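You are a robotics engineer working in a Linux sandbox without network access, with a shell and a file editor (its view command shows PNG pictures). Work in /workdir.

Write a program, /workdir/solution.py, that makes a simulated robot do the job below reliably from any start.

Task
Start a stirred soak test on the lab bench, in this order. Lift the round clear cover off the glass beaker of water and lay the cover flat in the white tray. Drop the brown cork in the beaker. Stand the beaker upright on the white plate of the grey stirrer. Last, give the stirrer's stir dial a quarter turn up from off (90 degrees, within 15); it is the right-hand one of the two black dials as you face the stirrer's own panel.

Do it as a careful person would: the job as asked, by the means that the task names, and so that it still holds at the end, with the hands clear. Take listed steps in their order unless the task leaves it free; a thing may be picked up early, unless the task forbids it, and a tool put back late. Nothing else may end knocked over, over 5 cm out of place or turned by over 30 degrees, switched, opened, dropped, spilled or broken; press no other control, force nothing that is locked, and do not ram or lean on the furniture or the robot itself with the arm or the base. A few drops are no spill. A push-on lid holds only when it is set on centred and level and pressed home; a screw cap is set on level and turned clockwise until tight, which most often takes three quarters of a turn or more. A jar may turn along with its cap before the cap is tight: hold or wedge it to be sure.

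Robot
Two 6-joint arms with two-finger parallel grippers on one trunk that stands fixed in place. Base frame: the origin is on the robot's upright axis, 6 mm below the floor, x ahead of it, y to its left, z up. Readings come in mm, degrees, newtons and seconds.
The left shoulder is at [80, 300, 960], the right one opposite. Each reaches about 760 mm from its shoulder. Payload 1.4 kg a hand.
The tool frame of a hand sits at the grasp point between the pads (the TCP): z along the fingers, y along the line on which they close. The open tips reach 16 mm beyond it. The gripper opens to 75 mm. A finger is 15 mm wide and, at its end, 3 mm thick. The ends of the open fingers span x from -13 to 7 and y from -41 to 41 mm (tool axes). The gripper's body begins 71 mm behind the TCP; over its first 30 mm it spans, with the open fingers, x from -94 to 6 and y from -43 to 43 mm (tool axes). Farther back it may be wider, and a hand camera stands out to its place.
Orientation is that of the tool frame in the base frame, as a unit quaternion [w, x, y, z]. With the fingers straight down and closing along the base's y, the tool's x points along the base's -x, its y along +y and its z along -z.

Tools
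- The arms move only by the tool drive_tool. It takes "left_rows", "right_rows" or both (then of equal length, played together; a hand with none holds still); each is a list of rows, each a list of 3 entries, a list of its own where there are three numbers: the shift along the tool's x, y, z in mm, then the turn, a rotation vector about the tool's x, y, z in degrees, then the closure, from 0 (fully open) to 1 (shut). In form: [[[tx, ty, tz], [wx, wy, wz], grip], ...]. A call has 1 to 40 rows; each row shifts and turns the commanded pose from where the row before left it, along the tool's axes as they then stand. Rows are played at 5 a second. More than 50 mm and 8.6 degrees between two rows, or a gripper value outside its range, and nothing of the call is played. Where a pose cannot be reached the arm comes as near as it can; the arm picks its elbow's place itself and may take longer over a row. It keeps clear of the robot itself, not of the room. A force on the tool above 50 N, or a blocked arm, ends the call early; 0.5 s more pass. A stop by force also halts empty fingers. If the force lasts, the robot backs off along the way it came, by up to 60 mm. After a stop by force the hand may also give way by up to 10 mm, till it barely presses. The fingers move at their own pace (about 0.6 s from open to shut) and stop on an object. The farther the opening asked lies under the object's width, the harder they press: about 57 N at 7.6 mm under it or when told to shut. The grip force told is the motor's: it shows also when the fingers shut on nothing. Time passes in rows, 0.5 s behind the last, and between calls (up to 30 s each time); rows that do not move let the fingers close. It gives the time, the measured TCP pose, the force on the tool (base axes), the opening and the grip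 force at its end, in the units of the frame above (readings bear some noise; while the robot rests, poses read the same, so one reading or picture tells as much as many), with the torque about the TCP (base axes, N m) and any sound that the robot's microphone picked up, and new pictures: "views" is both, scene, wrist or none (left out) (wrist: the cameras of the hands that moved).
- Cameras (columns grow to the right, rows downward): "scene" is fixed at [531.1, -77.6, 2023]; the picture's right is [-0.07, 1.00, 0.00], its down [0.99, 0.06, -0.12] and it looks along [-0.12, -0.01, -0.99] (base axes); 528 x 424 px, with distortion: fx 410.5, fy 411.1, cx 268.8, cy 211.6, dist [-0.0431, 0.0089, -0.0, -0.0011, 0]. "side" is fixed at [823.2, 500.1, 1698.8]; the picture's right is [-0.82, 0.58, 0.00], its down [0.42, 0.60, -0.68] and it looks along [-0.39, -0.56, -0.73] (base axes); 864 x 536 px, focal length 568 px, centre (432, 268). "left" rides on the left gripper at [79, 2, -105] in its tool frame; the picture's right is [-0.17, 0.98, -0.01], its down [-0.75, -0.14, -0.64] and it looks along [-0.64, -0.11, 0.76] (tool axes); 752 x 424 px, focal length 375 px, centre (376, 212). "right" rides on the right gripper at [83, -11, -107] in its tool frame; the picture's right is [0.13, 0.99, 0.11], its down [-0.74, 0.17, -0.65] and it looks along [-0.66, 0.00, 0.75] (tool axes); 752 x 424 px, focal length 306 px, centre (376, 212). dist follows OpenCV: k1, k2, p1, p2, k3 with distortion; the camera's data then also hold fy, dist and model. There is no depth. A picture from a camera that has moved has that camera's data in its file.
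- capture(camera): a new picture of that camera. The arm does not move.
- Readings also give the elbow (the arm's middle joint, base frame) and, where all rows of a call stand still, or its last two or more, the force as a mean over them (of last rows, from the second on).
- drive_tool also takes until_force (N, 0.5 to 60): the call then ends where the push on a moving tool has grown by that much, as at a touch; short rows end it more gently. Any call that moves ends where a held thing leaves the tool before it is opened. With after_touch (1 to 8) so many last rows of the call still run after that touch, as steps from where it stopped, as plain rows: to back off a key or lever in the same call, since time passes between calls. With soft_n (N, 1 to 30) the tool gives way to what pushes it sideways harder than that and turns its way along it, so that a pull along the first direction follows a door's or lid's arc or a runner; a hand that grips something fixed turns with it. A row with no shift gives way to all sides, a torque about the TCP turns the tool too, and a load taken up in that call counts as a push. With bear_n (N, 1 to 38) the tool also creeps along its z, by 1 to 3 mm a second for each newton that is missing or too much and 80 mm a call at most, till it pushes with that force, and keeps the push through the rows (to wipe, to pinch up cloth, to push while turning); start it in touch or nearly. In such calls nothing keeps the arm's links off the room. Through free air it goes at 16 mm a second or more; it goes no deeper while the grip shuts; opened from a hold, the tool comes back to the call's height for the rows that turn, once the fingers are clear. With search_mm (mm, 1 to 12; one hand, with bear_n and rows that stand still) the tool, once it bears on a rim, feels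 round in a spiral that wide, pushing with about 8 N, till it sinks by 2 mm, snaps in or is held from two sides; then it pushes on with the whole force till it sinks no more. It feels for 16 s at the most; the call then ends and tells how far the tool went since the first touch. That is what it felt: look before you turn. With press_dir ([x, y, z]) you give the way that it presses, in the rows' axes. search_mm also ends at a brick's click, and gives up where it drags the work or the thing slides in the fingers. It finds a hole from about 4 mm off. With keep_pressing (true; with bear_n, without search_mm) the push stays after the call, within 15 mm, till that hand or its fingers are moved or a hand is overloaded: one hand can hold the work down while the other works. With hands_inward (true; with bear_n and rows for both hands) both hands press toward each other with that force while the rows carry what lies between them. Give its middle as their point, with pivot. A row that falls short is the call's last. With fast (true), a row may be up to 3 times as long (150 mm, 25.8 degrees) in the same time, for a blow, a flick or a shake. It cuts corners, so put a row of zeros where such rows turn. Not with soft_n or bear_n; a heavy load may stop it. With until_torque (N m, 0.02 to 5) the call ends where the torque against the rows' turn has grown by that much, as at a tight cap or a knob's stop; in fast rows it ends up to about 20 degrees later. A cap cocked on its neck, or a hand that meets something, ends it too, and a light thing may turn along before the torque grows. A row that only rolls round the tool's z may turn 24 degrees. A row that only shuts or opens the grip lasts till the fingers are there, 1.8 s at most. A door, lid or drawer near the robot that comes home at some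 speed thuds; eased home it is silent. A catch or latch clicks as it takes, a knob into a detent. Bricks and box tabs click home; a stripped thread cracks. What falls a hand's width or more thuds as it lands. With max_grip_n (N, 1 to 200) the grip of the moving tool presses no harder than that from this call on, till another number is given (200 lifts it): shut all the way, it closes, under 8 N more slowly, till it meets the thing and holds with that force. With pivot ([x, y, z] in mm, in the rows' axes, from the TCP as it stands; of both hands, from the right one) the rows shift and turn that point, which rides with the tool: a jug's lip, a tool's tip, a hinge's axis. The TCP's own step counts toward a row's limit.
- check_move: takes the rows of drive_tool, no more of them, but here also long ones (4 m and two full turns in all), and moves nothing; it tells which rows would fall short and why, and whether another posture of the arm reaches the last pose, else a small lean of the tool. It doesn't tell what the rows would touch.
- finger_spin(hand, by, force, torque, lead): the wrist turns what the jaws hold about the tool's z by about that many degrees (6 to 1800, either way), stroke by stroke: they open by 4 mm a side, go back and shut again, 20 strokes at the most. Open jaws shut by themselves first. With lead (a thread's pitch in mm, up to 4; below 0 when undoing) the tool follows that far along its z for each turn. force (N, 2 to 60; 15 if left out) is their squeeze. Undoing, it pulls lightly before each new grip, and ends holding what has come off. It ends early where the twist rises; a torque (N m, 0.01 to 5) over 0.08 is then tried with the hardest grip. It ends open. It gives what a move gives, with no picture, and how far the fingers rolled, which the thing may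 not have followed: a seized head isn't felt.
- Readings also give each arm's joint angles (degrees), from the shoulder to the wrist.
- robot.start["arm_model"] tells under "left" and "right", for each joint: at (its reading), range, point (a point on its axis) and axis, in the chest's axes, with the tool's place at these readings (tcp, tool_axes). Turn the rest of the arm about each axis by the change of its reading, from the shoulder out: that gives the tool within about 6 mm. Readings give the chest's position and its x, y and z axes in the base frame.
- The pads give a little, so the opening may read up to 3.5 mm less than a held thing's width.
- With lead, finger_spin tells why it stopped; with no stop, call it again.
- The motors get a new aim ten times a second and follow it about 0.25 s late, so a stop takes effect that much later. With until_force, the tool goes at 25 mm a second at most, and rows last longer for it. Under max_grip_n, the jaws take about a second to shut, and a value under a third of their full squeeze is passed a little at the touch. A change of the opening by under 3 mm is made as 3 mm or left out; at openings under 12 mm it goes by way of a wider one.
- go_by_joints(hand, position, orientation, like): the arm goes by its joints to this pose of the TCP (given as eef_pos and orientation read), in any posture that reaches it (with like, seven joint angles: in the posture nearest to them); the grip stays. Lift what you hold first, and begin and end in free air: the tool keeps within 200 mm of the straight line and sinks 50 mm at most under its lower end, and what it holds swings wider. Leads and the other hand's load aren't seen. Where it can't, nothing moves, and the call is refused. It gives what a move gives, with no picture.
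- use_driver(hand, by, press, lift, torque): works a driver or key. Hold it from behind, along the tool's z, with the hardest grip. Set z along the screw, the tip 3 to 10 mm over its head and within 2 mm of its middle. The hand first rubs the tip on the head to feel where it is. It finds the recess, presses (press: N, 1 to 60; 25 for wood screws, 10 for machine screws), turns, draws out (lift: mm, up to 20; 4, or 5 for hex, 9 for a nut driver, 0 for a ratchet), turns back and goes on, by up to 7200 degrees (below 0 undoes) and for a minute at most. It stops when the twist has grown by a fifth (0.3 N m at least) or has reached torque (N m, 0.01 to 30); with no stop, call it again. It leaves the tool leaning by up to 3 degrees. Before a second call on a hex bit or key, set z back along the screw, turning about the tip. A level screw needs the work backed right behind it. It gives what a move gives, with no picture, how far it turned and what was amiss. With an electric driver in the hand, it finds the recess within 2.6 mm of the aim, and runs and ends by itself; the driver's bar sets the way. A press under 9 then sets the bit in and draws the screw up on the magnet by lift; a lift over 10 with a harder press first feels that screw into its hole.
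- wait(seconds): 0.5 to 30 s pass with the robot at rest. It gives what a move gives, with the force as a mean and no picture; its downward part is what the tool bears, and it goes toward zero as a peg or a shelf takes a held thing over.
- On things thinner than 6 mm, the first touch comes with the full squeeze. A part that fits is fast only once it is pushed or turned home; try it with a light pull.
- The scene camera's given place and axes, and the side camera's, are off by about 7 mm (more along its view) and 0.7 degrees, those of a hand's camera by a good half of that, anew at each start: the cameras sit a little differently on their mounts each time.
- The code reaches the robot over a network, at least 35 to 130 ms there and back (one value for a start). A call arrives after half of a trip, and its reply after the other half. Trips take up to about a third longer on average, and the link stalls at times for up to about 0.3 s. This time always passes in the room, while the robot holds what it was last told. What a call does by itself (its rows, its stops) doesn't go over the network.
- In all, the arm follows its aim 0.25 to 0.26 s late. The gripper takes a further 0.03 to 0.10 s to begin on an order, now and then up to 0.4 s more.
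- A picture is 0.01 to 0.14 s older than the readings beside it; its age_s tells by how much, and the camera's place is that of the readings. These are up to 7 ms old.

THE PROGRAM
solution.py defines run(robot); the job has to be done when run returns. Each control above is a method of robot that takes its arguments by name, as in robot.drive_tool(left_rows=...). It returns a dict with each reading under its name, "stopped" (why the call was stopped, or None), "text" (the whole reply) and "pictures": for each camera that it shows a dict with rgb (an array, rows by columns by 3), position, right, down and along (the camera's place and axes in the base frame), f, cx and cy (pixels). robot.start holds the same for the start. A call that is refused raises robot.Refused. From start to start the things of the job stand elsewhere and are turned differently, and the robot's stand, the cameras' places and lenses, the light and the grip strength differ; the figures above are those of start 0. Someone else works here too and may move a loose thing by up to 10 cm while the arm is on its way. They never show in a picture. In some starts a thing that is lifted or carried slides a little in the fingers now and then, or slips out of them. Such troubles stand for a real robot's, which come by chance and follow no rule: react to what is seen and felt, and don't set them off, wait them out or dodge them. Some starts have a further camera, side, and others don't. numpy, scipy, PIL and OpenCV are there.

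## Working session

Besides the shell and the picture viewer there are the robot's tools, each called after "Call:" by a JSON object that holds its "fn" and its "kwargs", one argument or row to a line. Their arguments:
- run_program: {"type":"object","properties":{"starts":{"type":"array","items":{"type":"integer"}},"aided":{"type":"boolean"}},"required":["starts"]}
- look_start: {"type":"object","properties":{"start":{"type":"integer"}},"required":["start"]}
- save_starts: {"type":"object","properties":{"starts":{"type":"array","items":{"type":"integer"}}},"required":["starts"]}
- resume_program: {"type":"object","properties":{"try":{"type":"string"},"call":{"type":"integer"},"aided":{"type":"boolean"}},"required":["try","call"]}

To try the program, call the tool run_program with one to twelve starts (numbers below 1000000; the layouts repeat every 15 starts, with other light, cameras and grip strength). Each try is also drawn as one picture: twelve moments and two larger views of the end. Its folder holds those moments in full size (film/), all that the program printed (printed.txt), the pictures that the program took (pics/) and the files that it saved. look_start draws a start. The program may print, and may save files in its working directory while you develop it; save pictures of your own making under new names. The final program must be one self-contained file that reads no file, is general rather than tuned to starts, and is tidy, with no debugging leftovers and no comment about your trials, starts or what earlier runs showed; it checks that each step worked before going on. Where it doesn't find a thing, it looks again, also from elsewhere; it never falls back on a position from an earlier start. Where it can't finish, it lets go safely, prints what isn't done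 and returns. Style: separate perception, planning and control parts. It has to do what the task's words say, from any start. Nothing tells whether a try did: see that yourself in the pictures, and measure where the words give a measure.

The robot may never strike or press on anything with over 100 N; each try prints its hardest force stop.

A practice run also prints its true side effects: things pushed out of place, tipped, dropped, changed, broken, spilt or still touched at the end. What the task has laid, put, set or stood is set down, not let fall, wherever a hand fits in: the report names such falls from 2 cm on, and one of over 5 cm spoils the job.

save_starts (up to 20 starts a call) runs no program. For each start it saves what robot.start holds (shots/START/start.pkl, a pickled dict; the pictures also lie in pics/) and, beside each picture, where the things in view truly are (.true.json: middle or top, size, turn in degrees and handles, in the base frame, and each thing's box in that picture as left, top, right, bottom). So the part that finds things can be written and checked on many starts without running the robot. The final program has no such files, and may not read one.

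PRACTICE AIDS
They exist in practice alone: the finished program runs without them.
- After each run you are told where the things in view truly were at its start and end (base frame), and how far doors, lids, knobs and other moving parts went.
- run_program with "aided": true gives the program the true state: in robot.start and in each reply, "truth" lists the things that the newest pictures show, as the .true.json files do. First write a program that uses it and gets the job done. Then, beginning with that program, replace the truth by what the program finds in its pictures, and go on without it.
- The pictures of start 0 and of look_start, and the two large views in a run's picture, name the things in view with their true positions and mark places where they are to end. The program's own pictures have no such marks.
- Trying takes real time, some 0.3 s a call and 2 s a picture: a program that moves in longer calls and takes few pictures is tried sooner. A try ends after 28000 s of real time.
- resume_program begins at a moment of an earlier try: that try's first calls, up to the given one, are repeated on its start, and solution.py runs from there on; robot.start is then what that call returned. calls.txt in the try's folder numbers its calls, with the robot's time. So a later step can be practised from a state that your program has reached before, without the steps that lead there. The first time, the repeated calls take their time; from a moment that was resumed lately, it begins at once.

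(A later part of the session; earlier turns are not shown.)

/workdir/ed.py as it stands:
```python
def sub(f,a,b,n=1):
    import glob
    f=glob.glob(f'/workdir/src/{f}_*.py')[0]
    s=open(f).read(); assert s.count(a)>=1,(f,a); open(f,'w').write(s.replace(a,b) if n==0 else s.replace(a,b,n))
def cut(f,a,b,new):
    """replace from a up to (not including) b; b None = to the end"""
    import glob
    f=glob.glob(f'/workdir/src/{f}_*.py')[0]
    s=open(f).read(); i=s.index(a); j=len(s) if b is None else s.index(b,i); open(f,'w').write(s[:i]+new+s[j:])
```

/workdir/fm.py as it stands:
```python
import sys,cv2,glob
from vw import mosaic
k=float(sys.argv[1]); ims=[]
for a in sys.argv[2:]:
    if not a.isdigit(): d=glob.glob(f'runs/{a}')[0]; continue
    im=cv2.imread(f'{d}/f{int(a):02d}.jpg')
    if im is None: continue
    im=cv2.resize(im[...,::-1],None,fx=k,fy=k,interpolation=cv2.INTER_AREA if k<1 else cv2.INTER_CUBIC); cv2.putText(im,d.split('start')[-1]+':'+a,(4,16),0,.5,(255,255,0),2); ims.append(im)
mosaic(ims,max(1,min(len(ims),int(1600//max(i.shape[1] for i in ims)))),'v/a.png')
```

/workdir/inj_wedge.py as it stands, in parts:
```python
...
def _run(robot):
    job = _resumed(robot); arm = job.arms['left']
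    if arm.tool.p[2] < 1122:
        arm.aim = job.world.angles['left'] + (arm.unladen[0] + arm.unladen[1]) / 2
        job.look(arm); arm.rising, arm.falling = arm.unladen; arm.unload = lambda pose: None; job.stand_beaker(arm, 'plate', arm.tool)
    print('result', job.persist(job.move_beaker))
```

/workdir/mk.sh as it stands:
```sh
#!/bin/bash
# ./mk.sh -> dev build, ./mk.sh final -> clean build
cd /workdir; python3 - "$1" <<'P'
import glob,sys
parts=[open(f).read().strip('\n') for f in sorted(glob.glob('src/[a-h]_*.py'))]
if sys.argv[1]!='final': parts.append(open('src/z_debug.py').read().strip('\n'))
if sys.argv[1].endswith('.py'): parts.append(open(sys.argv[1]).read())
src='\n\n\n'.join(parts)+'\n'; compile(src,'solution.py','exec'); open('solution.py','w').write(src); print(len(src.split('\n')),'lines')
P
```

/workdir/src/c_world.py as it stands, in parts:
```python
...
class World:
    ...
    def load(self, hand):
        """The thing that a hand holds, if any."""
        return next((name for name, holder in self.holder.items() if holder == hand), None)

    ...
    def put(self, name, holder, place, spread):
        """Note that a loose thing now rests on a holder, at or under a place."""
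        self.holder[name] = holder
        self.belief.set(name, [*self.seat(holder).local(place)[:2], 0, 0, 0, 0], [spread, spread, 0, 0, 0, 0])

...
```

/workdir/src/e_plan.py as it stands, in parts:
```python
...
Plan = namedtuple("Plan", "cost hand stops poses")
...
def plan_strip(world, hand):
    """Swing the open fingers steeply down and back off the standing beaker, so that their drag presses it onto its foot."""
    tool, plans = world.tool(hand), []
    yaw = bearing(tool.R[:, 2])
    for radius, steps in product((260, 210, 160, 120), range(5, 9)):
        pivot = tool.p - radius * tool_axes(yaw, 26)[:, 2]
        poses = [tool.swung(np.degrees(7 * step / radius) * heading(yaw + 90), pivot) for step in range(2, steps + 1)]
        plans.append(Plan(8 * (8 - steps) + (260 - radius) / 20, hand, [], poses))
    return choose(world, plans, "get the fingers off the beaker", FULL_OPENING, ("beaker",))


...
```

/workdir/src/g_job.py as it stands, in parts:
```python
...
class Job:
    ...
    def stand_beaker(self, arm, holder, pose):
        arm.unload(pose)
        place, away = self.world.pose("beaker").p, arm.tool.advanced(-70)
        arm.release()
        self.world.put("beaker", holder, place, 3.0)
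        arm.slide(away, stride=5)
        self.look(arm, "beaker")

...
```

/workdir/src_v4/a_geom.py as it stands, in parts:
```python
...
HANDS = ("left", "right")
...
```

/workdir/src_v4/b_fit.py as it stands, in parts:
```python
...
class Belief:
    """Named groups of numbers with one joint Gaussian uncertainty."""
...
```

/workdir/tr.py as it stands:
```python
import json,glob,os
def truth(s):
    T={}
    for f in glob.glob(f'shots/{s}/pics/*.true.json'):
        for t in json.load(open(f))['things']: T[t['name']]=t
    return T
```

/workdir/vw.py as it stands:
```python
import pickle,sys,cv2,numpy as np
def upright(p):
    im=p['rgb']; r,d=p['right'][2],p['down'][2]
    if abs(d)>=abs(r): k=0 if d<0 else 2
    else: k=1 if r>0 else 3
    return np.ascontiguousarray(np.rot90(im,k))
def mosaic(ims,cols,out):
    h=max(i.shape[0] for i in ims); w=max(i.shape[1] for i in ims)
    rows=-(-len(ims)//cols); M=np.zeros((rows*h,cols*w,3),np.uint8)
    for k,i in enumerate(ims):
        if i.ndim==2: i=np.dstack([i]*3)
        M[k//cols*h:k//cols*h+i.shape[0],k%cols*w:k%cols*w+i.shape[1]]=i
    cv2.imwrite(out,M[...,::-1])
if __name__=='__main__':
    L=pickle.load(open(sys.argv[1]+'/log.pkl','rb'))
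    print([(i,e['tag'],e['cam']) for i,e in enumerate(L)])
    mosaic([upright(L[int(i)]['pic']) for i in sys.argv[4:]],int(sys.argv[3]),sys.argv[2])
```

```bash
cd /workdir && for d in $(ls -d runs/*_start174 | tail -2); do echo == $d; grep -v anchors $d/out.txt | cut -c1-200; done
```

```text
== runs/048_start174
STEP move_beaker call 0 real 334
  PLAN set the beaker down left c26 y0 p18 r1 0.0s
   TEXT None ["left joints allow a turn about the tool's z of: [110.0, -120.0]"]
       drive [ 686.3  162.7 1127.5] [-0.5 -0.7  2.1 -7.1 -1.   0.2]
    l n1 at [ 686.3  162.7 1127.5] miss [-10.9   1.4  -6. ] F [-11.8   4.   -7.1]
  PIC 1 left call 2 t 189 pot_lid [669, -255, 942] 0 agglomerate_cork [683, 173, 1071] 90 lab_beaker [694, 168, 1094] 3
     seen beaker True 0.27 0.84 0.84 0.84 0.84 0.84 0.84 0.57 0.51 left [ 695.2  163.3 1041.1] tilt 3.3 moved [ -0.4  -0.  -14.9] in tool [76.1 -1.4 40. ] dia 73.9
  PLAN set the beaker down left c57 y0 p19 r1 0.0s
       drive [ 681.8  164.3 1135.3] [-0.8 -3.5  4.6 -9.4 -1.6  0.4]
    l n1 at [ 681.8  164.3 1135.3] miss [ -0.8  -1.2 -13.2] F [11.5 -1.9  3.6]
  PIC 2 left call 4 t 192 agglomerate_cork [680, 171, 1078] 90 lab_beaker [690, 167, 1101] 2
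     seen beaker True 0.84 left [ 691.1  163.  1049.8] tilt 2.5 moved [ 0.   0.1 -0. ] in tool [76.2 -1.3 40. ] dia 73.9
       drive [ 671.5  166.1 1127. ] [-1.  -1.7  2.7 -8.  -1.8  0.6]
    l n2 at [ 671.5  166.1 1127. ] miss [-11.1   0.8  -2.8] F [ 6.  -2.6  2.7]
       drive [ 672.4  162.8 1124.9] [-0.5  1.3  0.5 -3.2 -0.7 -0. ]
       drive [ 666.8  158.8 1126.1] [-0.7  0.4  0.4 -1.9 -1.5 -0. ]
    unload [-11.1   0.8   3.4] -> [-15.8  -6.5   2.5] [1.9, 0.4, -0.6]
       drive [ 666.4  159.  1125.1] [-0.7  0.3  0.7 -2.4 -1.4 -0.1]
    l GRIP 89.2 -> 75.0 0.0 shift [-0.4  0.2 -0.9] F [3.4, -0.2, 1.5]
  PLAN get the fingers off the beaker left c1 y2 p24 r2 0.0s
       drive [ 661.3  159.8 1124.9] [-0.7  0.5  1.9 -2.1 -1.3 -0. ]
       drive [ 658.2  160.4 1124.8] [-0.7  1.1  1.4 -1.1 -1.6 -0.1]
       drive [ 656.4  160.8 1124.2] [-0.7  1.3  1.4 -0.2 -1.5 -0.1]
       drive [ 654.7  161.  1124. ] [-0.7  1.7  1.2  1.  -1.5  0. ]
       drive [ 650.   162.2 1124. ] [-0.8  2.3  1.1  1.2 -1.8 -0. ]
       drive [ 646.2  163.  1124. ] [-0.7  2.2  2.3  0.5 -1.7  0. ]
       drive [ 644.8  162.9 1123.4] [-0.8  2.6  1.7  2.1 -1.7  0.2]
       drive [ 654.3  161.1 1125. ] [-0.7  1.8  0.1 -5.5 -1.4 -0.2]
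  SETBACK the beaker sticks between the open fingers
STEP regroup call 16 real 424
       drive [ 655.2  160.8 1124.7] [-0.8  1.5  0.5 -5.7 -1.5 -0.1]
    l GRIP 0.0 -> 74.2 55.2 shift [ 0.9 -0.3 -0.3] F [-5.5, 2.1, 0.2]
  PLAN draw back left c19 y2 p24 r2 0.0s
       drive [ 643.6  163.7 1135.7] [-0.8 -3.2  7.2 -9.7 -1.4  0.1]
    l n4 at [ 643.6  163.7 1135.7] miss [-11.5   3.  -19.2] F [3.  0.5 0.9] [14. 45. 23. 53. 93.  0.]
       drive [ 264.2 -307.1 1148.4] [  0.9  33.3  31.  -29.1   1.4   0.1]
    r GRIP 75.0 -> 75.0 0.1 shift [0. 0. 0.] F [1.0, -0.2, 2.3]
  PIC 3 scene call 20 t 214 agglomerate_cork [643, 173, 1079] 90 lab_beaker [648, 169, 1101] 6
  PIC 4 side call 21 t 214
  PIC 5 right call 22 t 214
     seen stirrer True 0.83 bench [726.6 155.2 932.8] tilt 0.0 moved [ 0.1 -0.2 -0. ] dials [-0.]
       lead scene [ 667.  -264.1  932.7] 0.79 0.59 0.49 -> 0.58
       lead side [ 664.  -263.   932.9] 0.66 0.57 0.55 -> 0.54
       lead right [ 666.6 -264.3  932.5] 0.58 0.77 0.58 -> 0.59
       lead right [ 650.  -296.2  932.8] 0.51 0.44 0.54 -> 0.46
       lead right [ 637.7 -251.6  932.6] 0.45 0.52 0.31 -> 0.39
     seen tray True  bench [ 666.6 -264.3  932.5] tilt 0.0 moved [-2.4 -0.3 -0.4] [ 67.1 187.7 130.3  31. ]
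       lead side [ 671.  -262.3  936.7] 0.63 0.55 0.28 -> 0.45
       lead scene [ 670.8 -262.3  936.7] 0.55 0.64 0.29 -> 0.46
       lead right [ 671.5 -262.2  936.7] 0.33 0.51 0.63 -> 0.45
       lead right [ 684.1 -259.6  936.7] 0.28 0.08 0.13 -> 0.15
       lead right [ 696.3 -275.2  936.7] 0.26 0.11 0.07 -> 0.14
       lead right [ 792.7 -211.   932.5] 0.44 0.01 0.04 -> 0.15
       lead right [ 747.5 -327.1  932.5] 0.37 0.08 0.10 -> 0.17
       lead right [ 740.1 -187.2  932.5] 0.27 0.04 0.10 -> 0.12
     seen cover True  tray [ 670.8 -262.3  936.7] tilt 0.0 moved [-4.1  0.9  0. ]
STEP move_beaker call 22 real 451
  PLAN set the beaker down left c57 y0 p19 r1 0.0s
       drive [ 667.9  160.6 1137.8] [-1.1 -0.5  2.3 -8.4 -1.5  0.4]
    l n4 at [ 667.9  160.6 1137.8] miss [-14.9  -4.2 -10.5] F [-0.9 -1.1 -0.9] [13. 40. 39. 35. 92.  0.]
  PIC 6 left call 24 t 225 agglomerate_cork [674, 166, 1082] 90 lab_beaker [675, 162, 1105] 1
     seen beaker True 0.59 0.88 0.88 0.88 0.85 0.61 0.58 0.00 0.00 left [ 680.2  157.2 1052.1] tilt 1.0 moved [ 4.6 -2.3  0.6] in tool [73.6 -2.6 44.4] dia 73.9
       drive [ 679.6  164.2 1125.6] [-1.3 -0.1  1.3 -6.7 -1.8 -0.1]
    l n4 at [ 679.6  164.2 1125.6] miss [-4.6 -0.1 -4. ] F [-7.7  1.1 -4.3] [12. 49. 22. 45. 92. -1.]
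       drive [ 673.7  159.7 1124.9] [-0.9  0.6  1.8 -3.7 -1.6 -0.1]
       drive [ 666.3  156.  1126.2] [-0.6  0.2  1.2 -2.8 -1.  -0.2]
    unload [-4.6 -0.1  2.2] -> [-17.8  -8.3   2.8] [5.2, -0.8, 3.6]
       drive [ 662.   156.5 1125.9] [-0.7 -0.3  3.1 -5.3 -1.2 -0.3]
    l GRIP 89.2 -> 75.0 0.5 shift [-4.3  0.5 -0.3] F [-2.3, 1.5, -1.9]
  SETBACK no hand has the reach and the room to get the fingers off the beaker
STEP regroup call 28 real 550
       drive [ 660.6  157.  1126.1] [-0.7 -0.2  3.1 -5.8 -1.1 -0.2]
    l GRIP 0.0 -> 74.2 53.6 shift [-1.4  0.5  0.2] F [-3.9, 1.4, -0.3]
  SETBACK no hand has the reach and the room to draw back
       drive [ 265.4 -308.6 1149.6] [  0.9  33.3  31.  -29.1   1.4   0.1]
    r GRIP 75.0 -> 75.0 0.0 shift [0. 0. 0.] F [1.8, 0.1, 2.0]
  PIC 7 scene call 31 t 238 agglomerate_cork [656, 168, 1071] 90 lab_beaker [668, 162, 1093] 1
  PIC 8 side call 32 t 238
  PIC 9 right call 33 t 238
     seen stirrer True 0.83 bench [726.9 154.7 932.5] tilt 0.0 moved [ 0.1 -0.1 -0. ] dials [-0.]
       lead scene [ 666.9 -264.7  932.4] 0.79 0.59 0.51 -> 0.58
       lead side [ 663.8 -263.5  932.6] 0.65 0.56 0.51 -> 0.53
       lead right [ 666.6 -264.9  932.3] 0.57 0.77 0.59 -> 0.59
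       lead right [ 637.5 -252.3  932.4] 0.45 0.51 0.31 -> 0.39
     seen tray True  bench [ 666.6 -264.9  932.3] tilt 0.0 moved [-0.  -0.3 -0.2] [ 67.1 187.8 130.2  31.2]
       lead side [ 671.4 -262.7  936.5] 0.65 0.55 0.31 -> 0.47
       lead scene [ 671.1 -262.8  936.5] 0.56 0.65 0.31 -> 0.46
       lead right [ 671.7 -262.6  936.5] 0.33 0.52 0.66 -> 0.46
       lead right [ 697.9 -277.8  936.5] 0.26 0.09 0.05 -> 0.12
       lead right [ 794.1 -212.7  932.3] 0.43 0.01 0.06 -> 0.15
       lead right [ 754.1 -320.8  932.3] 0.35 0.07 0.13 -> 0.17
       lead right [ 760.4 -306.7  932.3] 0.31 0.10 0.14 -> 0.17
       lead right [ 743.1 -188.6  932.3] 0.27 0.03 0.10 -> 0.12
     seen cover True  tray [ 671.4 -262.7  936.5] tilt 0.0 moved [0.4 0.3 0. ]
STEP move_beaker call 33 real 571
  PLAN set the beaker down left c178 y1 p17 r2 0.0s
       drive [ 676.6  157.5 1132.2] [-1.2 -0.8  3.2 -8.9 -2.   0.1]
    l n4 at [ 676.6  157.5 1132.2] miss [-14.8  -4.7 -18.2] F [-0.7  0.1 -0.4] [13. 45. 29. 40. 93. -0.]
  PIC 10 left call 35 t 250 agglomerate_cork [680, 164, 1076] 90 lab_beaker [685, 160, 1099] 3
     seen beaker True 0.58 0.84 0.84 0.84 0.84 0.56 0.56 0.00 0.00 left [ 691.4  154.6 1046.2] tilt 2.8 moved [ 3.6 -1.2 -0.4] in tool [72.5 -3.  48.1] dia 73.9
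       drive [ 688.6  162.6 1126.5] [-1.2  0.3  1.5 -5.8 -1.8  0. ]
    l n4 at [ 688.6  162.6 1126.5] miss [-3.3  0.2 -6.1] F [-4.5  0.4 -2.1] [12. 45. 32. 35. 91. -1.]
       drive [ 681.3  159.5 1126.1] [-0.7  0.8  1.4 -3.9 -1.3  0.3]
       drive [ 672.2  154.9 1126.5] [-0.8 -0.2  2.2 -4.2 -1.4 -0.1]
    unload [-3.3  0.3 -0.1] -> [-19.7  -7.4  -0.1] [5.9, -0.6, 3.4]
       drive [ 669.7  155.5 1126. ] [-0.8 -0.2  2.7 -5.4 -1.3 -0.2]
    l GRIP 89.2 -> 75.0 0.3 shift [-2.5  0.6 -0.4] F [-4.3, 0.4, -3.0]
  PLAN get the fingers off the beaker left c15 y3 p28 r4 0.0s
       drive [ 667.3  155.6 1125.3] [-0.8 -0.3  4.  -4.3 -1.4 -0.1]
       drive [ 666.3  155.8 1125.2] [-0.8  0.   3.7 -2.9 -1.4 -0.2]
       drive [ 665.1  155.9 1124.8] [-0.8  0.8  2.4 -0.9 -1.5 -0.1]
       drive [ 661.   156.7 1124.5] [-0.8  0.8  3.5 -1.5 -1.5 -0.4]
       drive [ 660.3  157.  1124.4] [-0.8  0.9  3.6 -0.3 -1.5 -0.5]
       drive [ 658.7  157.6 1123.7] [-0.7  1.7  2.4  1.5 -1.4 -0.6]
       drive [ 653.7  158.2 1123.5] [-0.7  2.3  2.4  1.6 -1.4 -0.8]
       drive [ 663.8  156.  1125.3] [-0.8  0.5  2.4 -7.  -1.  -0.6]
  SETBACK the beaker sticks between the open fingers
STEP regroup call 47 real 685
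       drive [ 666.   155.2 1125.6] [-0.8  0.5  2.  -6.  -1.1 -0.6]
    l GRIP 0.0 -> 74.2 55.4 shift [ 2.2 -0.8  0.2] F [2.9, -0.2, 3.7]
  SETBACK no hand has the reach and the room to draw back
       drive [ 265.8 -309.4 1149.7] [  0.9  33.3  31.  -29.1   1.4   0.1]
    r GRIP 75.0 -> 75.0 0.0 shift [0. 0. 0.] F [0.7, 0.1, 2.6]
  PIC 11 scene call 50 t 271 agglomerate_cork [666, 163, 1070] 90 lab_beaker [674, 161, 1093] 1
  PIC 12 side call 51 t 271
  PIC 13 right call 52 t 271
     seen stirrer True 0.84 bench [727.1 154.3 932.3] tilt 0.0 moved [ 0.  -0.1 -0. ] dials [-0.]
       lead scene [ 666.9 -265.2  932.2] 0.79 0.60 0.52 -> 0.59
       lead side [ 663.8 -264.   932.4] 0.65 0.56 0.48 -> 0.52
       lead right [ 666.6 -265.1  932.2] 0.57 0.76 0.58 -> 0.59
       lead right [ 638.1 -252.9  932.2] 0.45 0.52 0.32 -> 0.39
     seen tray True  bench [ 666.6 -265.1  932.2] tilt 0.0 moved [ 0.1  0.  -0.1] [157.1 130.5 187.6  31.2]
       lead side [ 671.4 -263.1  936.4] 0.66 0.55 0.31 -> 0.47
       lead scene [ 671.2 -263.1  936.4] 0.56 0.65 0.31 -> 0.47
       lead right [ 671.7 -262.9  936.4] 0.34 0.52 0.65 -> 0.46
       lead right [ 696.7 -282.1  936.4] 0.26 0.07 0.07 -> 0.13
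       lead right [ 683.6 -261.2  936.4] 0.26 0.10 0.21 -> 0.18
       lead right [ 793.6 -212.5  932.2] 0.43 0.00 0.06 -> 0.15
       lead right [ 748.3 -326.2  932.2] 0.37 0.06 0.12 -> 0.17
       lead right [ 758.5 -311.5  932.2] 0.34 0.09 0.14 -> 0.17
       lead right [ 743.3 -189.2  932.2] 0.27 0.04 0.11 -> 0.13
     seen cover True  tray [ 671.2 -263.1  936.4] tilt 0.0 moved [-0.3  0.   0. ]
STEP move_beaker call 52 real 708
  PLAN set the beaker down left c209 y1 p20 r2 0.0s
       drive [ 661.1  159.6 1130.4] [-1.3 -0.5  2.  -8.1 -1.7  0.1]
    l n4 at [ 661.1  159.6 1130.4] miss [-15.4  -5.8 -21.1] F [-4.9  0.9 -3.6] [13. 44. 30. 44. 93. -0.]
  PIC 14 left call 54 t 284 agglomerate_cork [657, 165, 1074] 90 lab_beaker [667, 163, 1097] 1
     seen beaker True 0.79 left [ 671.5  157.5 1043.7] tilt 0.5 moved [-0.1 -0.1  0. ] in tool [72.5 -3.1 48. ] dia 73.9
       drive [ 670.3  167.  1126.5] [-1.3 -0.8  1.3 -7.4 -1.8 -0.1]
    l n4 at [ 670.3  167.  1126.5] miss [-6.5  1.5 -6. ] F [-2.4 -1.  -3. ] [12. 37. 45. 31. 91. -1.]
       drive [ 667.1  163.4 1125.7] [-0.6  0.6  1.7 -4.1 -1.3  0.4]
       drive [ 657.5  159.2 1125.6] [-0.7  0.4  1.  -3.6 -1.1 -0.2]
    unload [-6.4  1.7  0.2] -> [-19.2  -6.1  -0.8] [-2.2, 0.8, -0.7]
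       drive [ 657.4  159.2 1125.6] [-0.7  0.5  1.  -3.6 -1.1 -0.2]
    l GRIP 89.2 -> 75.0 0.2 shift [-0.1  0.   0. ] F [1.7, 0.6, 0.7]
  PLAN get the fingers off the beaker left c3 y3 p27 r4 0.0s
       drive [ 654.5  159.8 1125.2] [-0.7  0.7  1.6 -2.2 -1.2 -0.1]
       drive [ 652.   159.5 1124.7] [-0.8  1.2  1.2 -1.1 -1.2 -0.4]
       drive [ 649.5  160.2 1124.3] [-0.7  1.8  0.7 -0.  -1.1 -0.3]
       drive [ 646.7  160.4 1124.1] [-0.8  1.8  1.4  0.1 -1.4 -0.5]
       drive [ 644.2  161.1 1123.8] [-0.8  2.1  1.4  0.7 -1.4 -0.5]
       drive [ 641.9  161.1 1123.5] [-0.9  2.2  1.9  1.1 -1.6 -0.7]
       drive [ 640.7  161.5 1123.3] [-0.8  2.4  2.   2.2 -1.4 -0.8]
       drive [ 651.8  158.8 1125.3] [-0.9  0.4  2.3 -6.3 -1.4 -0.7]
  SETBACK the beaker sticks between the open fingers
STEP regroup call 66 real 806
       drive [ 653.5  158.2 1125.5] [-1.   0.5  1.7 -5.3 -1.4 -0.4]
    l GRIP 0.0 -> 74.2 53.2 shift [ 1.7 -0.6  0.2] F [-5.5, 1.5, 0.3]
  PLAN draw back left c25 y3 p25 r4 0.0s
       drive [ 622.1  154.9 1143.3] [-0.9 -2.8  5.9 -9.1 -1.   0.1]
    l n5 at [ 622.1  154.9 1143.3] miss [-13.6  -6.6 -20.6] F [-11.7   4.3 -10.6] [16. 40. 29. 54. 96. -1.]
       drive [ 266.2 -310.  1149.8] [  0.9  33.3  31.  -29.1   1.4   0.1]
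    r GRIP 75.0 -> 75.0 0.0 shift [0. 0. 0.] F [1.1, -0.3, 2.6]
  PIC 15 scene call 70 t 306 agglomerate_cork [611, 164, 1087] 90 lab_beaker [626, 162, 1109] 6
  PIC 16 side call 71 t 306
  PIC 17 right call 72 t 306
     seen stirrer True 0.82 bench [727.4 154.  932.2] tilt 0.0 moved [ 0.  -0.1 -0. ] dials [-0.]
       lead scene [ 667.  -265.5  932.1] 0.79 0.59 0.52 -> 0.59
       lead side [ 664.  -264.3  932.2] 0.66 0.56 0.47 -> 0.52
       lead right [ 666.8 -265.6  932.1] 0.57 0.78 0.58 -> 0.60
       lead right [ 654.7 -292.4  932.1] 0.52 0.52 0.45 -> 0.46
       lead right [ 637.7 -253.   932.1] 0.46 0.52 0.31 -> 0.40
     seen tray True  bench [ 666.8 -265.6  932.1] tilt 0.0 moved [ 0.1 -0.2 -0.1] [157.  130.  187.6  31.5]
       lead side [ 671.6 -263.5  936.3] 0.66 0.56 0.31 -> 0.47
       lead scene [ 671.3 -263.6  936.3] 0.57 0.64 0.31 -> 0.47
       lead right [ 672.  -263.3  936.3] 0.34 0.52 0.66 -> 0.47
       lead right [ 697.6 -280.2  936.3] 0.28 0.08 0.05 -> 0.13
       lead right [ 684.9 -260.8  936.3] 0.27 0.08 0.12 -> 0.14
       lead right [ 794.  -213.   932.1] 0.43 0.00 0.08 -> 0.16
       lead right [ 758.1 -310.7  932.1] 0.38 0.10 0.13 -> 0.19
       lead right [ 750.5 -324.8  932.1] 0.38 0.07 0.11 -> 0.17
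       lead right [ 723.4 -180.3  932.1] 0.25 0.01 0.01 -> 0.08
     seen cover True  tray [ 671.6 -263.5  936.3] tilt 0.0 moved [0.3 0.  0. ]
STEP move_beaker call 72 real 841
  PLAN set the beaker down left c210 y1 p20 r2 0.0s
       drive [ 664.2  158.3 1137.2] [-1.3 -0.5  2.1 -7.9 -1.7  0.3]
    l n3 at [ 664.2  158.3 1137.2] miss [-12.7  -6.7 -14.1] F [ 1.5 -0.9  0.7]
  PIC 18 left call 74 t 318 agglomerate_cork [670, 161, 1082] 90 lab_beaker [671, 161, 1104] 2
     seen beaker True 0.73 left [ 678.3  156.1 1051.1] tilt 2.4 moved [-0.2 -0.   0. ] in tool [72.5 -3.2 47.9] dia 74.0
       drive [ 665.7  168.8 1148.4] [-1.2 -2.1  2.8 -8.7 -1.6  0.4]
    l n4 at [ 665.7  168.8 1148.4] miss [-11.1   3.7  16.1] F [ 7.9 -1.9  2.1] [12. 36. 44. 31. 91. -1.]
       drive [ 665.6  163.1 1125.3] [-0.7  1.1  0.8 -3.8 -1.4  0.3]
       drive [ 657.4  159.1 1125.3] [-0.8  0.1  1.5 -3.7 -1.4 -0.2]
    unload [-11.    3.7  22.2] -> [-19.4  -6.   -1. ] [-1.0, 0.8, -2.8]
       drive [ 657.4  159.1 1125.2] [-0.7  0.1  1.4 -3.6 -1.2 -0.1]
    l GRIP 89.2 -> 75.0 0.9 shift [ 0.   0.  -0.1] F [4.8, -0.6, 2.8]
  PLAN get the fingers off the beaker left c2 y3 p27 r4 0.0s
       drive [ 655.4  158.8 1124.9] [-0.8  0.3  1.9 -1.7 -1.4 -0. ]
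       drive [ 653.8  158.9 1124.1] [-0.8  0.3  2.3 -1.2 -1.4 -0.3]
       drive [ 651.2  159.8 1124.3] [-0.8  0.5  2.9 -1.  -1.4 -0.3]
       drive [ 647.8  160.1 1123.8] [-0.8  1.1  2.6 -0.3 -1.7 -0.6]
       drive [ 643.9  161.4 1123.5] [-0.8  1.5  2.6  0.  -1.6 -0.6]
       drive [ 642.5  161.2 1123.3] [-0.8  1.9  2.3  1.4 -1.6 -0.7]
       drive [ 641.1  161.4 1122.9] [-0.8  1.7  3.3  1.6 -1.7 -0.6]
       drive [ 647.1  159.8 1125.4] [-0.9  1.   1.7 -6.8 -1.4 -0.4]
  SETBACK the beaker sticks between the open fingers
STEP regroup call 86 real 989
       drive [ 647.3  159.9 1125.3] [-0.8  1.   1.7 -6.8 -1.1 -0.4]
    l GRIP 0.0 -> 74.2 53.1 shift [ 0.2  0.  -0.1] F [-4.5, 0.8, -0.5]
  PLAN draw back left c24 y3 p26 r4 0.0s
       drive [ 615.7  156.4 1145.5] [ -1.1  -3.4   7.5 -10.   -1.3  -0.1]
    l n5 at [ 615.7  156.4 1145.5] miss [-13.9  -6.9 -18.5] F [-6.1  2.1 -6.1] [16. 39. 28. 55. 96. -1.]
       drive [ 266.3 -310.4 1149.8] [  0.9  33.3  31.  -29.1   1.4   0.1]
    r GRIP 75.0 -> 75.0 0.1 shift [0. 0. 0.] F [1.0, 0.1, 3.0]
  PIC 19 scene call 90 t 343 agglomerate_cork [618, 160, 1089] 90 lab_beaker [619, 164, 1111] 6
  PIC 20 side call 91 t 343
  PIC 21 right call 92 t 343
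     seen stirrer True 0.82 bench [727.5 153.8 932.1] tilt 0.0 moved [ 0.  -0.1 -0. ] dials [-0.]
       lead scene [ 667.1 -265.8  932.1] 0.79 0.59 0.52 -> 0.59
       lead side [ 664.1 -264.6  932.1] 0.66 0.56 0.46 -> 0.52
       lead right [ 666.9 -265.8  932. ] 0.57 0.78 0.58 -> 0.59
       lead right [ 654.9 -292.7  932. ] 0.50 0.53 0.44 -> 0.45
       lead right [ 638.3 -253.5  932. ] 0.44 0.53 0.31 -> 0.39
     seen tray True  bench [ 666.9 -265.8  932. ] tilt 0.0 moved [ 0.1  0.  -0.1] [157.  130.1 187.6  31.5]
       lead side [ 671.6 -263.8  936.3] 0.66 0.57 0.30 -> 0.47
       lead scene [ 671.4 -263.9  936.3] 0.58 0.65 0.30 -> 0.47
       lead right [ 672.  -263.6  936.3] 0.32 0.53 0.66 -> 0.47
       lead right [ 685.4 -261.2  936.3] 0.26 0.08 0.12 -> 0.14
       lead right [ 698.3 -279.   936.3] 0.25 0.08 0.06 -> 0.12
       lead right [ 793.9 -213.   932. ] 0.43 0.01 0.08 -> 0.16
       lead right [ 749.9 -326.7  932. ] 0.35 0.07 0.11 -> 0.16
       lead right [ 761.8 -301.7  932. ] 0.33 0.08 0.12 -> 0.16
       lead right [ 723.3 -180.7  932. ] 0.25 0.01 0.02 -> 0.09
     seen cover True  tray [ 671.4 -263.9  936.3] tilt 0.0 moved [-0.3 -0.1  0. ]
STEP move_beaker call 92 real 1017
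  PLAN set the beaker down left c208 y1 p20 r2 0.0s
       drive [ 662.3  157.8 1144.9] [-1.5 -1.3  3.9 -9.  -2.1  0.3]
    l n3 at [ 662.3  157.8 1144.9] miss [-14.7  -7.1  -6.3] F [ 0.9 -0.9  0.7]
  PIC 22 left call 94 t 354 agglomerate_cork [669, 161, 1090] 88 lab_beaker [672, 161, 1113] 3
     seen beaker True 0.59 0.85 0.85 0.85 0.85 0.59 0.54 0.00 0.00 left [ 678.7  156.5 1059.9] tilt 2.4 moved [0.9 0.5 0.5] in tool [71.8 -2.4 48.4] dia 74.0
       drive [ 660.   171.  1137.5] [-1.1 -2.   2.7 -9.1 -1.4  0.6]
    l n4 at [ 660.   171.  1137.5] miss [-14.6   6.1   6.2] F [ 7.8 -2.1  2.4] [12. 33. 51. 28. 90. -1.]
       drive [ 661.7  161.6 1125.2] [-0.8  1.5  0.6 -4.1 -1.6  0. ]
       drive [ 654.   156.1 1125.3] [-0.8  0.5  0.5 -2.6 -1.1  0.1]
    unload [-14.6   6.1  12.2] -> [-20.7  -8.8  -0. ] [0.3, -0.3, 0.0]
       drive [ 650.9  156.4 1120.7] [-1.   0.5  0.5 -3.9 -1.5  0.2]
    l GRIP 88.3 -> 75.0 0.0 shift [-3.1  0.3 -4.6] F [1.7, -0.2, 0.9]
  PLAN get the fingers off the beaker left c0 y3 p27 r4 0.0s
       drive [ 642.8  158.4 1106.1] [-1.   0.8 -0.2 -3.9 -1.6  0.1]
       drive [ 638.3  159.1 1103. ] [-1.   0.6  1.  -5.2 -1.5  0.1]
       drive [ 635.1  160.  1099.9] [-1.   0.7  1.1 -4.9 -1.7  0. ]
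       drive [ 579.5  161.2 1150.1] [-1.3 -1.3  3.8 -6.7 -1.7 -0.3]
    l n14 at [ 579.5  161.2 1150.1] miss [-11.   -7.3  -1.8] F [ 8.5 -1.   5.9] [16. 18. 67. 33. 96. -1.]
  PIC 23 left call 103 t 371 agglomerate_cork [668, 159, 1070] 90 lab_beaker [665, 161, 1092] 0
     seen beaker True 0.58 0.59 0.59 plate [ 670.4  154.2 1037.7] tilt 0.0 moved [-1.1 -1.  -0. ] in tool [ 62.5   2.2 129.1] dia 74.0
END calls 103 real 1127 clock 371.2
== runs/049_start174
STEP move_beaker call 0 real 304
  PLAN set the beaker down left c26 y0 p18 r1 0.0s
   TEXT None ["left joints allow a turn about the tool's z of: [110.0, -110.0]"]
       drive [ 690.2  160.6 1131.8] [ 0.2 -1.7  2.8 -7.1  1.  -0.4]
    l n1 at [ 690.2  160.6 1131.8] miss [-7.  -0.7 -1.7] F [-5.3  1.8 -5. ]
  PIC 1 left call 2 t 183 pot_lid [669, -255, 942] 0 agglomerate_cork [697, 167, 1075] 90 lab_beaker [698, 163, 1097] 1
     seen beaker True 0.28 0.79 0.86 0.79 0.86 0.84 0.84 0.61 0.62 left [ 701.4  157.8 1046.7] tilt 0.9 moved [ -0.   -0.6 -14.7] in tool [76.  -1.5 40. ] dia 73.9
  PLAN set the beaker down left c57 y0 p19 r1 0.0s
       drive [ 684.2  166.  1134.2] [-0.1 -3.4  4.2 -7.2  1.1 -0. ]
    l n1 at [ 684.2  166.  1134.2] miss [  1.5   0.7 -14.1] F [ 2.3 -0.7 -2.6]
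  PIC 2 left call 4 t 186 agglomerate_cork [689, 170, 1077] 91 lab_beaker [691, 167, 1099] 2
     seen beaker True 0.77 left [ 693.4  163.8 1048.3] tilt 2.4 moved [-0.   0.1 -0. ] in tool [76.  -1.4 39.9] dia 73.9
       drive [ 674.3  166.8 1130.5] [ 0.3 -1.5  2.1 -6.6  1.4 -0.3]
    l n1 at [ 674.3  166.8 1130.5] miss [-8.2  1.7  1. ] F [ 7.  -2.   1.3]
       drive [ 675.9  164.5 1124.9] [ 0.1  1.   0.5 -2.2  0.6 -0.1]
       drive [ 672.4  164.5 1125.8] [ 0.2  0.1  0.9 -2.1  0.4 -0.2]
    unload [-8.2  1.6  7.2] -> [-10.1  -0.7   2.4] [1.5, -0.7, -0.9]
       drive [ 672.1  164.4 1125.4] [ 0.2  0.1  0.9 -2.2  0.5 -0.1]
    l GRIP 89.2 -> 75.0 0.0 shift [-0.3 -0.1 -0.4] F [0.4, 0.1, -0.8]
  PLAN get the fingers off the beaker left c0 y-0 p24 r1 0.0s
       drive [ 663.8  166.3 1117.7] [ 0.3  0.3  1.6 -3.1  0.9 -0.1]
       drive [ 657.9  166.2 1108.1] [ 0.2  0.5  1.1 -3.6  0.8 -0.1]
       drive [ 655.9  167.8 1099.1] [ 0.3  0.5  0.3 -2.7  0.9  0. ]
       drive [ 602.4  181.4 1156.8] [ 0.2 -0.8  3.7 -5.3  1.   0.1]
    l n15 at [ 602.4  181.4 1156.8] miss [-6.   2.4  6.6] F [ 1.  -0.1  0.8] [12. 19. 66. 28. 89.  1.]
  PIC 3 left call 13 t 201 agglomerate_cork [676, 171, 1070] 90 lab_beaker [677, 168, 1092] 0
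     seen beaker True 0.74 plate [ 682.3  162.8 1038.5] tilt 0.0 moved [-0.8  1.2  0. ] in tool [ 78.5   0.5 118.8] dia 74.0
END calls 13 real 378 clock 201.1
```

```bash
cd /workdir && sed -i 's/if arm.tool.p\[2\] < 1122:/if True:/' inj_wedge.py && sed -i "s/    job = _resumed(robot); arm = job.arms\['left'\]/&; job.arms['right'].aim = HOME/" inj_wedge.py && ./mk.sh inj_wedge.py
```

```text
1983 lines
```

Call:
{"fn": "resume_program", "kwargs": {
  "try": "041_start174",
  "call": 94,
  "aided": true
}}

```text
start 174: the program ran to its end; ended at 202 s after 11 calls; force stops 0; side effects: none; picture: runs/050_start174/film.png
truly, at the start (base frame, mm): sample pot lid middle [644.0, -41.0, 1039.0], turned -163.0 degrees; white weighing tray top [666.0, -257.0, 939.0], turned 67.0 degrees; agglomerate cork middle [576.0, 361.0, 948.0], turned -179.0 degrees; lab beaker middle [646.0, -40.0, 986.0], turned -163.0 degrees; plate top [722.0, 162.0, 1041.0], turned -89.0 degrees; stirrer plate stir dial middle [556.0, 112.0, 988.0], turned to 0.0 degrees (shut 0.0, open 180.0); stirrer plate heat dial middle [555.0, 207.0, 988.0], turned to 270.0 degrees (shut 270.0, open 0.0); lab bottle middle [559.0, 525.0, 1002.0], turned -102.0 degrees; weighing tray middle [666.0, -257.0, 951.0], turned 67.0 degrees; wet bench right drawer middle [664.0, -205.0, 815.0], slid to -0.0 (shut 0.0, open 352.0); cap middle [559.0, 525.0, 1062.0], turned -102.0 degrees; wet bench left drawer middle [650.0, 464.0, 815.0], slid to 0.0 (shut 0.0, open 352.0); water jug middle [659.0, -518.0, 1017.0], turned -46.0 degrees; stirrer plate middle [705.0, 162.0, 988.0], turned -89.0 degrees
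truly, at the end (base frame, mm): sample pot lid middle [669.0, -255.0, 942.0], turned 176.0 degrees; white weighing tray top [666.0, -257.0, 939.0], turned 67.0 degrees; agglomerate cork middle [679.0, 172.0, 1070.0], turned -25.0 degrees; lab beaker middle [685.0, 168.0, 1092.0], turned -165.0 degrees; plate top [722.0, 162.0, 1041.0], turned -89.0 degrees; stirrer plate stir dial middle [556.0, 112.0, 988.0], turned to 0.0 degrees (shut 0.0, open 180.0); stirrer plate heat dial middle [555.0, 207.0, 988.0], turned to 270.0 degrees (shut 270.0, open 0.0); stirrer plate middle [705.0, 162.0, 988.0], turned -89.0 degrees; cap middle [559.0, 525.0, 1062.0], turned -102.0 degrees; lab bottle middle [559.0, 525.0, 1002.0], turned -102.0 degrees; wet bench left drawer middle [650.0, 464.0, 815.0], slid to 0.0 (shut 0.0, open 352.0)
truly, parts that move: stirrer plate stir dial turns from 0 (shut) to 180 (open) degrees: 0 at the start, 0 to 0 on the way, 0 at the end; stirrer plate heat dial turns from 270 (shut) to 0 (open) degrees: 270 at the start, 270 to 270 on the way, 270 at the end; wet bench right drawer slides from 0 (shut) to 352 (open) mm: -0 at the start, -0 to -0 on the way, -0 at the end; wet bench left drawer slides from 0 (shut) to 352 (open) mm: 0 at the start, 0 to 0 on the way, 0 at the end
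result True
```

```bash
cd /workdir && for d in $(ls -d runs/*_start174 | tail -1); do echo == $d; grep -v -e anchors -e lead $d/out.txt | cut -c1-150 | head -40; done
```

```text
== runs/050_start174
  PIC 1 left call 1 t 0 pot_lid [669, -255, 942] 0 agglomerate_cork [686, 171, 1070] 90 lab_beaker [697, 166, 1093] 2
     seen beaker True 0.31 0.84 0.84 0.83 0.84 0.84 0.84 0.55 0.55 left [ 701.4  160.3 1040.5] tilt 1.6 moved [  0.6  -0.7 -14.9] in tool [76.2 -1.5 4
       drive [ 687.   163.9 1124.9] [ 0.2 -0.1  0.2 -0.5  0.1 -0.2]
    l GRIP 89.2 -> 75.0 0.1 shift [ 0.1  0.3 -0.4] F [-0.2, 0.9, -0.1]
  PLAN get the fingers off the beaker left c2 y1 p21 r1 0.0s
       drive [ 685.7  163.  1124.4] [ 0.2  0.   0.4  2.1  0.2 -0.4]
       drive [ 682.6  163.2 1124.2] [ 0.1 -0.1  1.5  1.7  0.1 -0.4]
       drive [ 682.3  164.8 1124.2] [ 0.2  0.3  0.8  3.6  0.1 -0.4]
       drive [ 679.5  164.6 1123.7] [ 0.2  0.6  0.8  4.3  0.3 -0.3]
       drive [ 677.3  164.5 1123.6] [ 0.1  1.   0.5  5.5  0.  -0.4]
       drive [ 675.7  165.4 1123.1] [ 0.1  1.1  0.7  6.3 -0.  -0.3]
       drive [ 657.2  169.2 1088. ] [ 0.2  1.1 -0.5  0.6  0.2 -0.3]
       drive [ 621.3  175.3 1147.7] [ 0.2 -0.5  0.3 -0.4  0.2 -0.4]
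    l n14 at [ 621.3  175.3 1147.7] miss [-0.3 -1.7  0.8] F [ 5.7 -0.6  2.8] [12. 20. 71. 18. 91.  1.]
  PIC 2 left call 11 t 202 agglomerate_cork [679, 172, 1070] 90 lab_beaker [685, 168, 1092] 0
     seen beaker True 0.72 plate [ 699.8  160.7 1038.4] tilt 0.0 moved [-1.6  0.4 -0.1] in tool [ 80.7   0.2 107.3] dia 73.9
STEP move_beaker call 11 real 49
END calls 11 real 49 clock 202.4
```

```bash
cd /workdir && python3 - <<'P'
from dev import *
import pickle,glob
for f in sorted(glob.glob('runs/0[23]*_start*/looks.pkl')):
    try: D=pickle.load(open(f,'rb'))
    except Exception: continue
    o=[]
    for L in D['looks']:
        h=L['holder'].get('beaker')
        if h in HANDS and L['cam']==h:
            b=Belief(*L['belief']); o.append((L['opening'][h],round(b['beaker'][0])))
    if o and np.ptp([a for a,_ in o if a>10] or [0])>0.15: print(f[5:17],o)
P
```

```text
021_start0/l [(72.9, 0), (72.9, 0), (72.8, 0), (0.0, 1), (71.7, 0), (0.0, -2), (72.1, 0), (72.1, -4)]
021_start101 [(65.3, 0), (64.9, 0), (67.0, 0), (66.6, -2)]
021_start11/ [(64.9, 0), (65.6, 0), (65.3, -2), (65.1, 0), (65.1, -2)]
021_start41/ [(65.1, 0), (65.1, -1), (67.1, 0), (67.1, -4)]
034_start162 [(64.8, 0), (63.8, -2)]
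```

```bash
cd /workdir && python3 - <<'P'
from ed import *
sub('e','product((260, 210, 160, 120), range(5, 9))','product((260, 210, 160, 120), range(5, 13))')
sub('e','Plan(8 * (8 - steps) + (260 - radius) / 20','Plan(8 * (12 - steps) + (260 - radius) / 20')
sub('g','self.world.put("beaker", holder, place, 3.0)','self.world.put("beaker", holder, place, 8.0)')
P
./mk.sh; python3 t22.py | grep -v back.r; ./mk.sh inj_wedge.py
```

```text
1960 lines
0  l dia74.2 | 0,0 short8 c0 4 c31 turn19 back48 worst31 | 0,5 short8 c0 13 c51 turn19 back41 worst32 | 25,0 short16 c0 0 c1 turn19 back48 worst0
3  r dia75.3 | 0,0 short8 c0 0 c38 turn15 back31 worst3 | 0,5 short8 c0 4 c50 turn13 back26 worst7 | 25,0 short16 c0 0 c0 turn19 back48 worst0
6  l dia72.5 | 0,0 short8 c0 0 c29 turn14 back34 worst1 | 0,5 short8 c0 0 c39 turn12 back30 worst5 | 25,0 short24 c0 0 c4 turn19 back48 worst0
7  l dia73.0 | 0,0 short0 c0 0 c40 turn11 back25 worst0 | 0,5 short0 c0 0 c50 turn11 back22 worst0 | 25,0 short8 c0 0 c8 turn17 back43 worst0
9  l dia74.1 | 0,0 short24 c0 10 c37 turn15 back39 worst20 | 0,5 short24 c0 11 c46 turn14 back34 worst22 | 25,0 short40 c0 18 c23 turn19 back48 worst20
1983 lines
```

Call:
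{"fn": "resume_program", "kwargs": {
  "try": "041_start174",
  "call": 94,
  "aided": true
}}

```text
start 174: the program ran to its end; ended at 202 s after 11 calls; force stops 0; side effects: none; picture: runs/051_start174/film.png
truly, at the start (base frame, mm): sample pot lid middle [644.0, -41.0, 1039.0], turned -163.0 degrees; white weighing tray top [666.0, -257.0, 939.0], turned 67.0 degrees; agglomerate cork middle [576.0, 361.0, 948.0], turned -179.0 degrees; lab beaker middle [646.0, -40.0, 986.0], turned -163.0 degrees; plate top [722.0, 162.0, 1041.0], turned -89.0 degrees; stirrer plate stir dial middle [556.0, 112.0, 988.0], turned to 0.0 degrees (shut 0.0, open 180.0); stirrer plate heat dial middle [555.0, 207.0, 988.0], turned to 270.0 degrees (shut 270.0, open 0.0); lab bottle middle [559.0, 525.0, 1002.0], turned -102.0 degrees; weighing tray middle [666.0, -257.0, 951.0], turned 67.0 degrees; wet bench right drawer middle [664.0, -205.0, 815.0], slid to -0.0 (shut 0.0, open 352.0); cap middle [559.0, 525.0, 1062.0], turned -102.0 degrees; wet bench left drawer middle [650.0, 464.0, 815.0], slid to 0.0 (shut 0.0, open 352.0); water jug middle [659.0, -518.0, 1017.0], turned -46.0 degrees; stirrer plate middle [705.0, 162.0, 988.0], turned -89.0 degrees
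truly, at the end (base frame, mm): sample pot lid middle [669.0, -255.0, 942.0], turned 176.0 degrees; white weighing tray top [666.0, -257.0, 939.0], turned 67.0 degrees; agglomerate cork middle [673.0, 173.0, 1070.0], turned -25.0 degrees; lab beaker middle [682.0, 169.0, 1092.0], turned -165.0 degrees; plate top [722.0, 162.0, 1041.0], turned -89.0 degrees; stirrer plate stir dial middle [556.0, 112.0, 988.0], turned to 0.0 degrees (shut 0.0, open 180.0); stirrer plate heat dial middle [555.0, 207.0, 988.0], turned to 270.0 degrees (shut 270.0, open 0.0); stirrer plate middle [705.0, 162.0, 988.0], turned -89.0 degrees; cap middle [559.0, 525.0, 1062.0], turned -102.0 degrees; lab bottle middle [559.0, 525.0, 1002.0], turned -102.0 degrees; wet bench left drawer middle [650.0, 464.0, 815.0], slid to 0.0 (shut 0.0, open 352.0)
truly, parts that move: stirrer plate stir dial turns from 0 (shut) to 180 (open) degrees: 0 at the start, 0 to 0 on the way, 0 at the end; stirrer plate heat dial turns from 270 (shut) to 0 (open) degrees: 270 at the start, 270 to 270 on the way, 270 at the end; wet bench right drawer slides from 0 (shut) to 352 (open) mm: -0 at the start, -0 to -0 on the way, -0 at the end; wet bench left drawer slides from 0 (shut) to 352 (open) mm: 0 at the start, 0 to 0 on the way, 0 at the end
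result True
```

```bash
cd /workdir && for d in $(ls -d runs/*_start174 | tail -1); do echo == $d; grep -v -e anchors -e lead $d/out.txt | cut -c1-150 | head -30; done
```

```text
== runs/051_start174
  PIC 1 left call 1 t 0 pot_lid [669, -255, 942] 0 agglomerate_cork [686, 171, 1070] 90 lab_beaker [697, 166, 1093] 2
     seen beaker True 0.31 0.84 0.84 0.83 0.84 0.84 0.84 0.55 0.55 left [ 701.4  160.3 1040.5] tilt 1.6 moved [  0.6  -0.7 -14.9] in tool [76.2 -1.5 4
       drive [ 687.   163.8 1124.9] [ 0.2 -0.1  0.3 -0.5  0.  -0.2]
    l GRIP 89.2 -> 75.0 0.1 shift [ 0.1  0.2 -0.4] F [-0.3, 0.9, -0.1]
  PLAN get the fingers off the beaker left c2 y1 p21 r1 0.0s
       drive [ 685.9  162.7 1124.2] [ 0.1  0.1  0.   2.5 -0.1 -0.4]
       drive [ 683.8  162.9 1124.3] [ 0.1  0.1  0.6  2.9 -0.  -0.5]
       drive [ 682.   163.7 1124.2] [ 0.1  0.   1.5  2.9  0.  -0.3]
       drive [ 679.7  163.7 1124. ] [ 0.   0.7  0.5  4.8 -0.1 -0.4]
       drive [ 675.5  164.2 1123.6] [ 0.   1.2  0.4  5.1  0.  -0.3]
       drive [ 673.   165.6 1123.5] [ 0.1  1.2  1.4  4.9  0.  -0.3]
       drive [ 657.2  169.7 1084.6] [ 0.2  0.7 -0.3  0.2  0.  -0.3]
       drive [ 620.4  174.9 1147.2] [ 0.1 -0.4  0.1 -0.6  0.1 -0.5]
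    l n15 at [ 620.4  174.9 1147.2] miss [-1.2 -2.1  0.3] F [ 5.4 -1.1  2.4] [13. 20. 71. 18. 92.  1.]
  PIC 2 left call 11 t 202 agglomerate_cork [673, 173, 1070] 90 lab_beaker [682, 169, 1092] 0
     seen beaker True 0.71 plate [ 695.9  161.9 1038.4] tilt 0.0 moved [-5.4  1.6 -0. ] in tool [ 80.6   1.2 105.3] dia 73.9
STEP move_beaker call 11 real 47
END calls 11 real 47 clock 202.3
```

```bash
cd /workdir && grep anchors runs/051_start174/out.txt | cut -c1-220; grep -A1 'PIC 3[45] ' runs/047_start174/out.txt | grep anchors | cut -c1-220; python3 fm.py 1 051_start174 1 2
```

```text
     anchors 0.57 [ 0.1  0.1 -0.2 -1.  -0.7 -1.5] [ 1.2 -3.7 -2. ] [ 0.7 -2.3  0.2  0.  -0.1 -0.1] [ 0.6  0.1  0.2 -0.   0.   0. ]
     anchors 0.79 0.00 [ 0.1  0.1 -0.2 -1.  -0.7 -1.5] [ 1.2 -3.6 -2. ] [ 0.6 -2.3  0.2  0.  -0.1 -0.1] [ 0.2  0.   0.1 -0.   0.   0. ]
     anchors 0.00 [ 0.1  0.1 -0.2 -1.  -0.7 -1.5] [ 1.3 -3.6 -2. ] [ 0.6 -2.3  0.2  0.  -0.1 -0.1] [ 0.2 -0.1  0.2 -0.   0.   0. ]
     anchors 0.92 0.07 [ 0.1  0.1 -0.2 -1.  -0.6 -1.5] [ 1.2 -3.6 -2.1] [ 0.7 -2.3  0.2  0.  -0.1 -0.1] [ 0. -0.  0. -0.  0.  0.]
```

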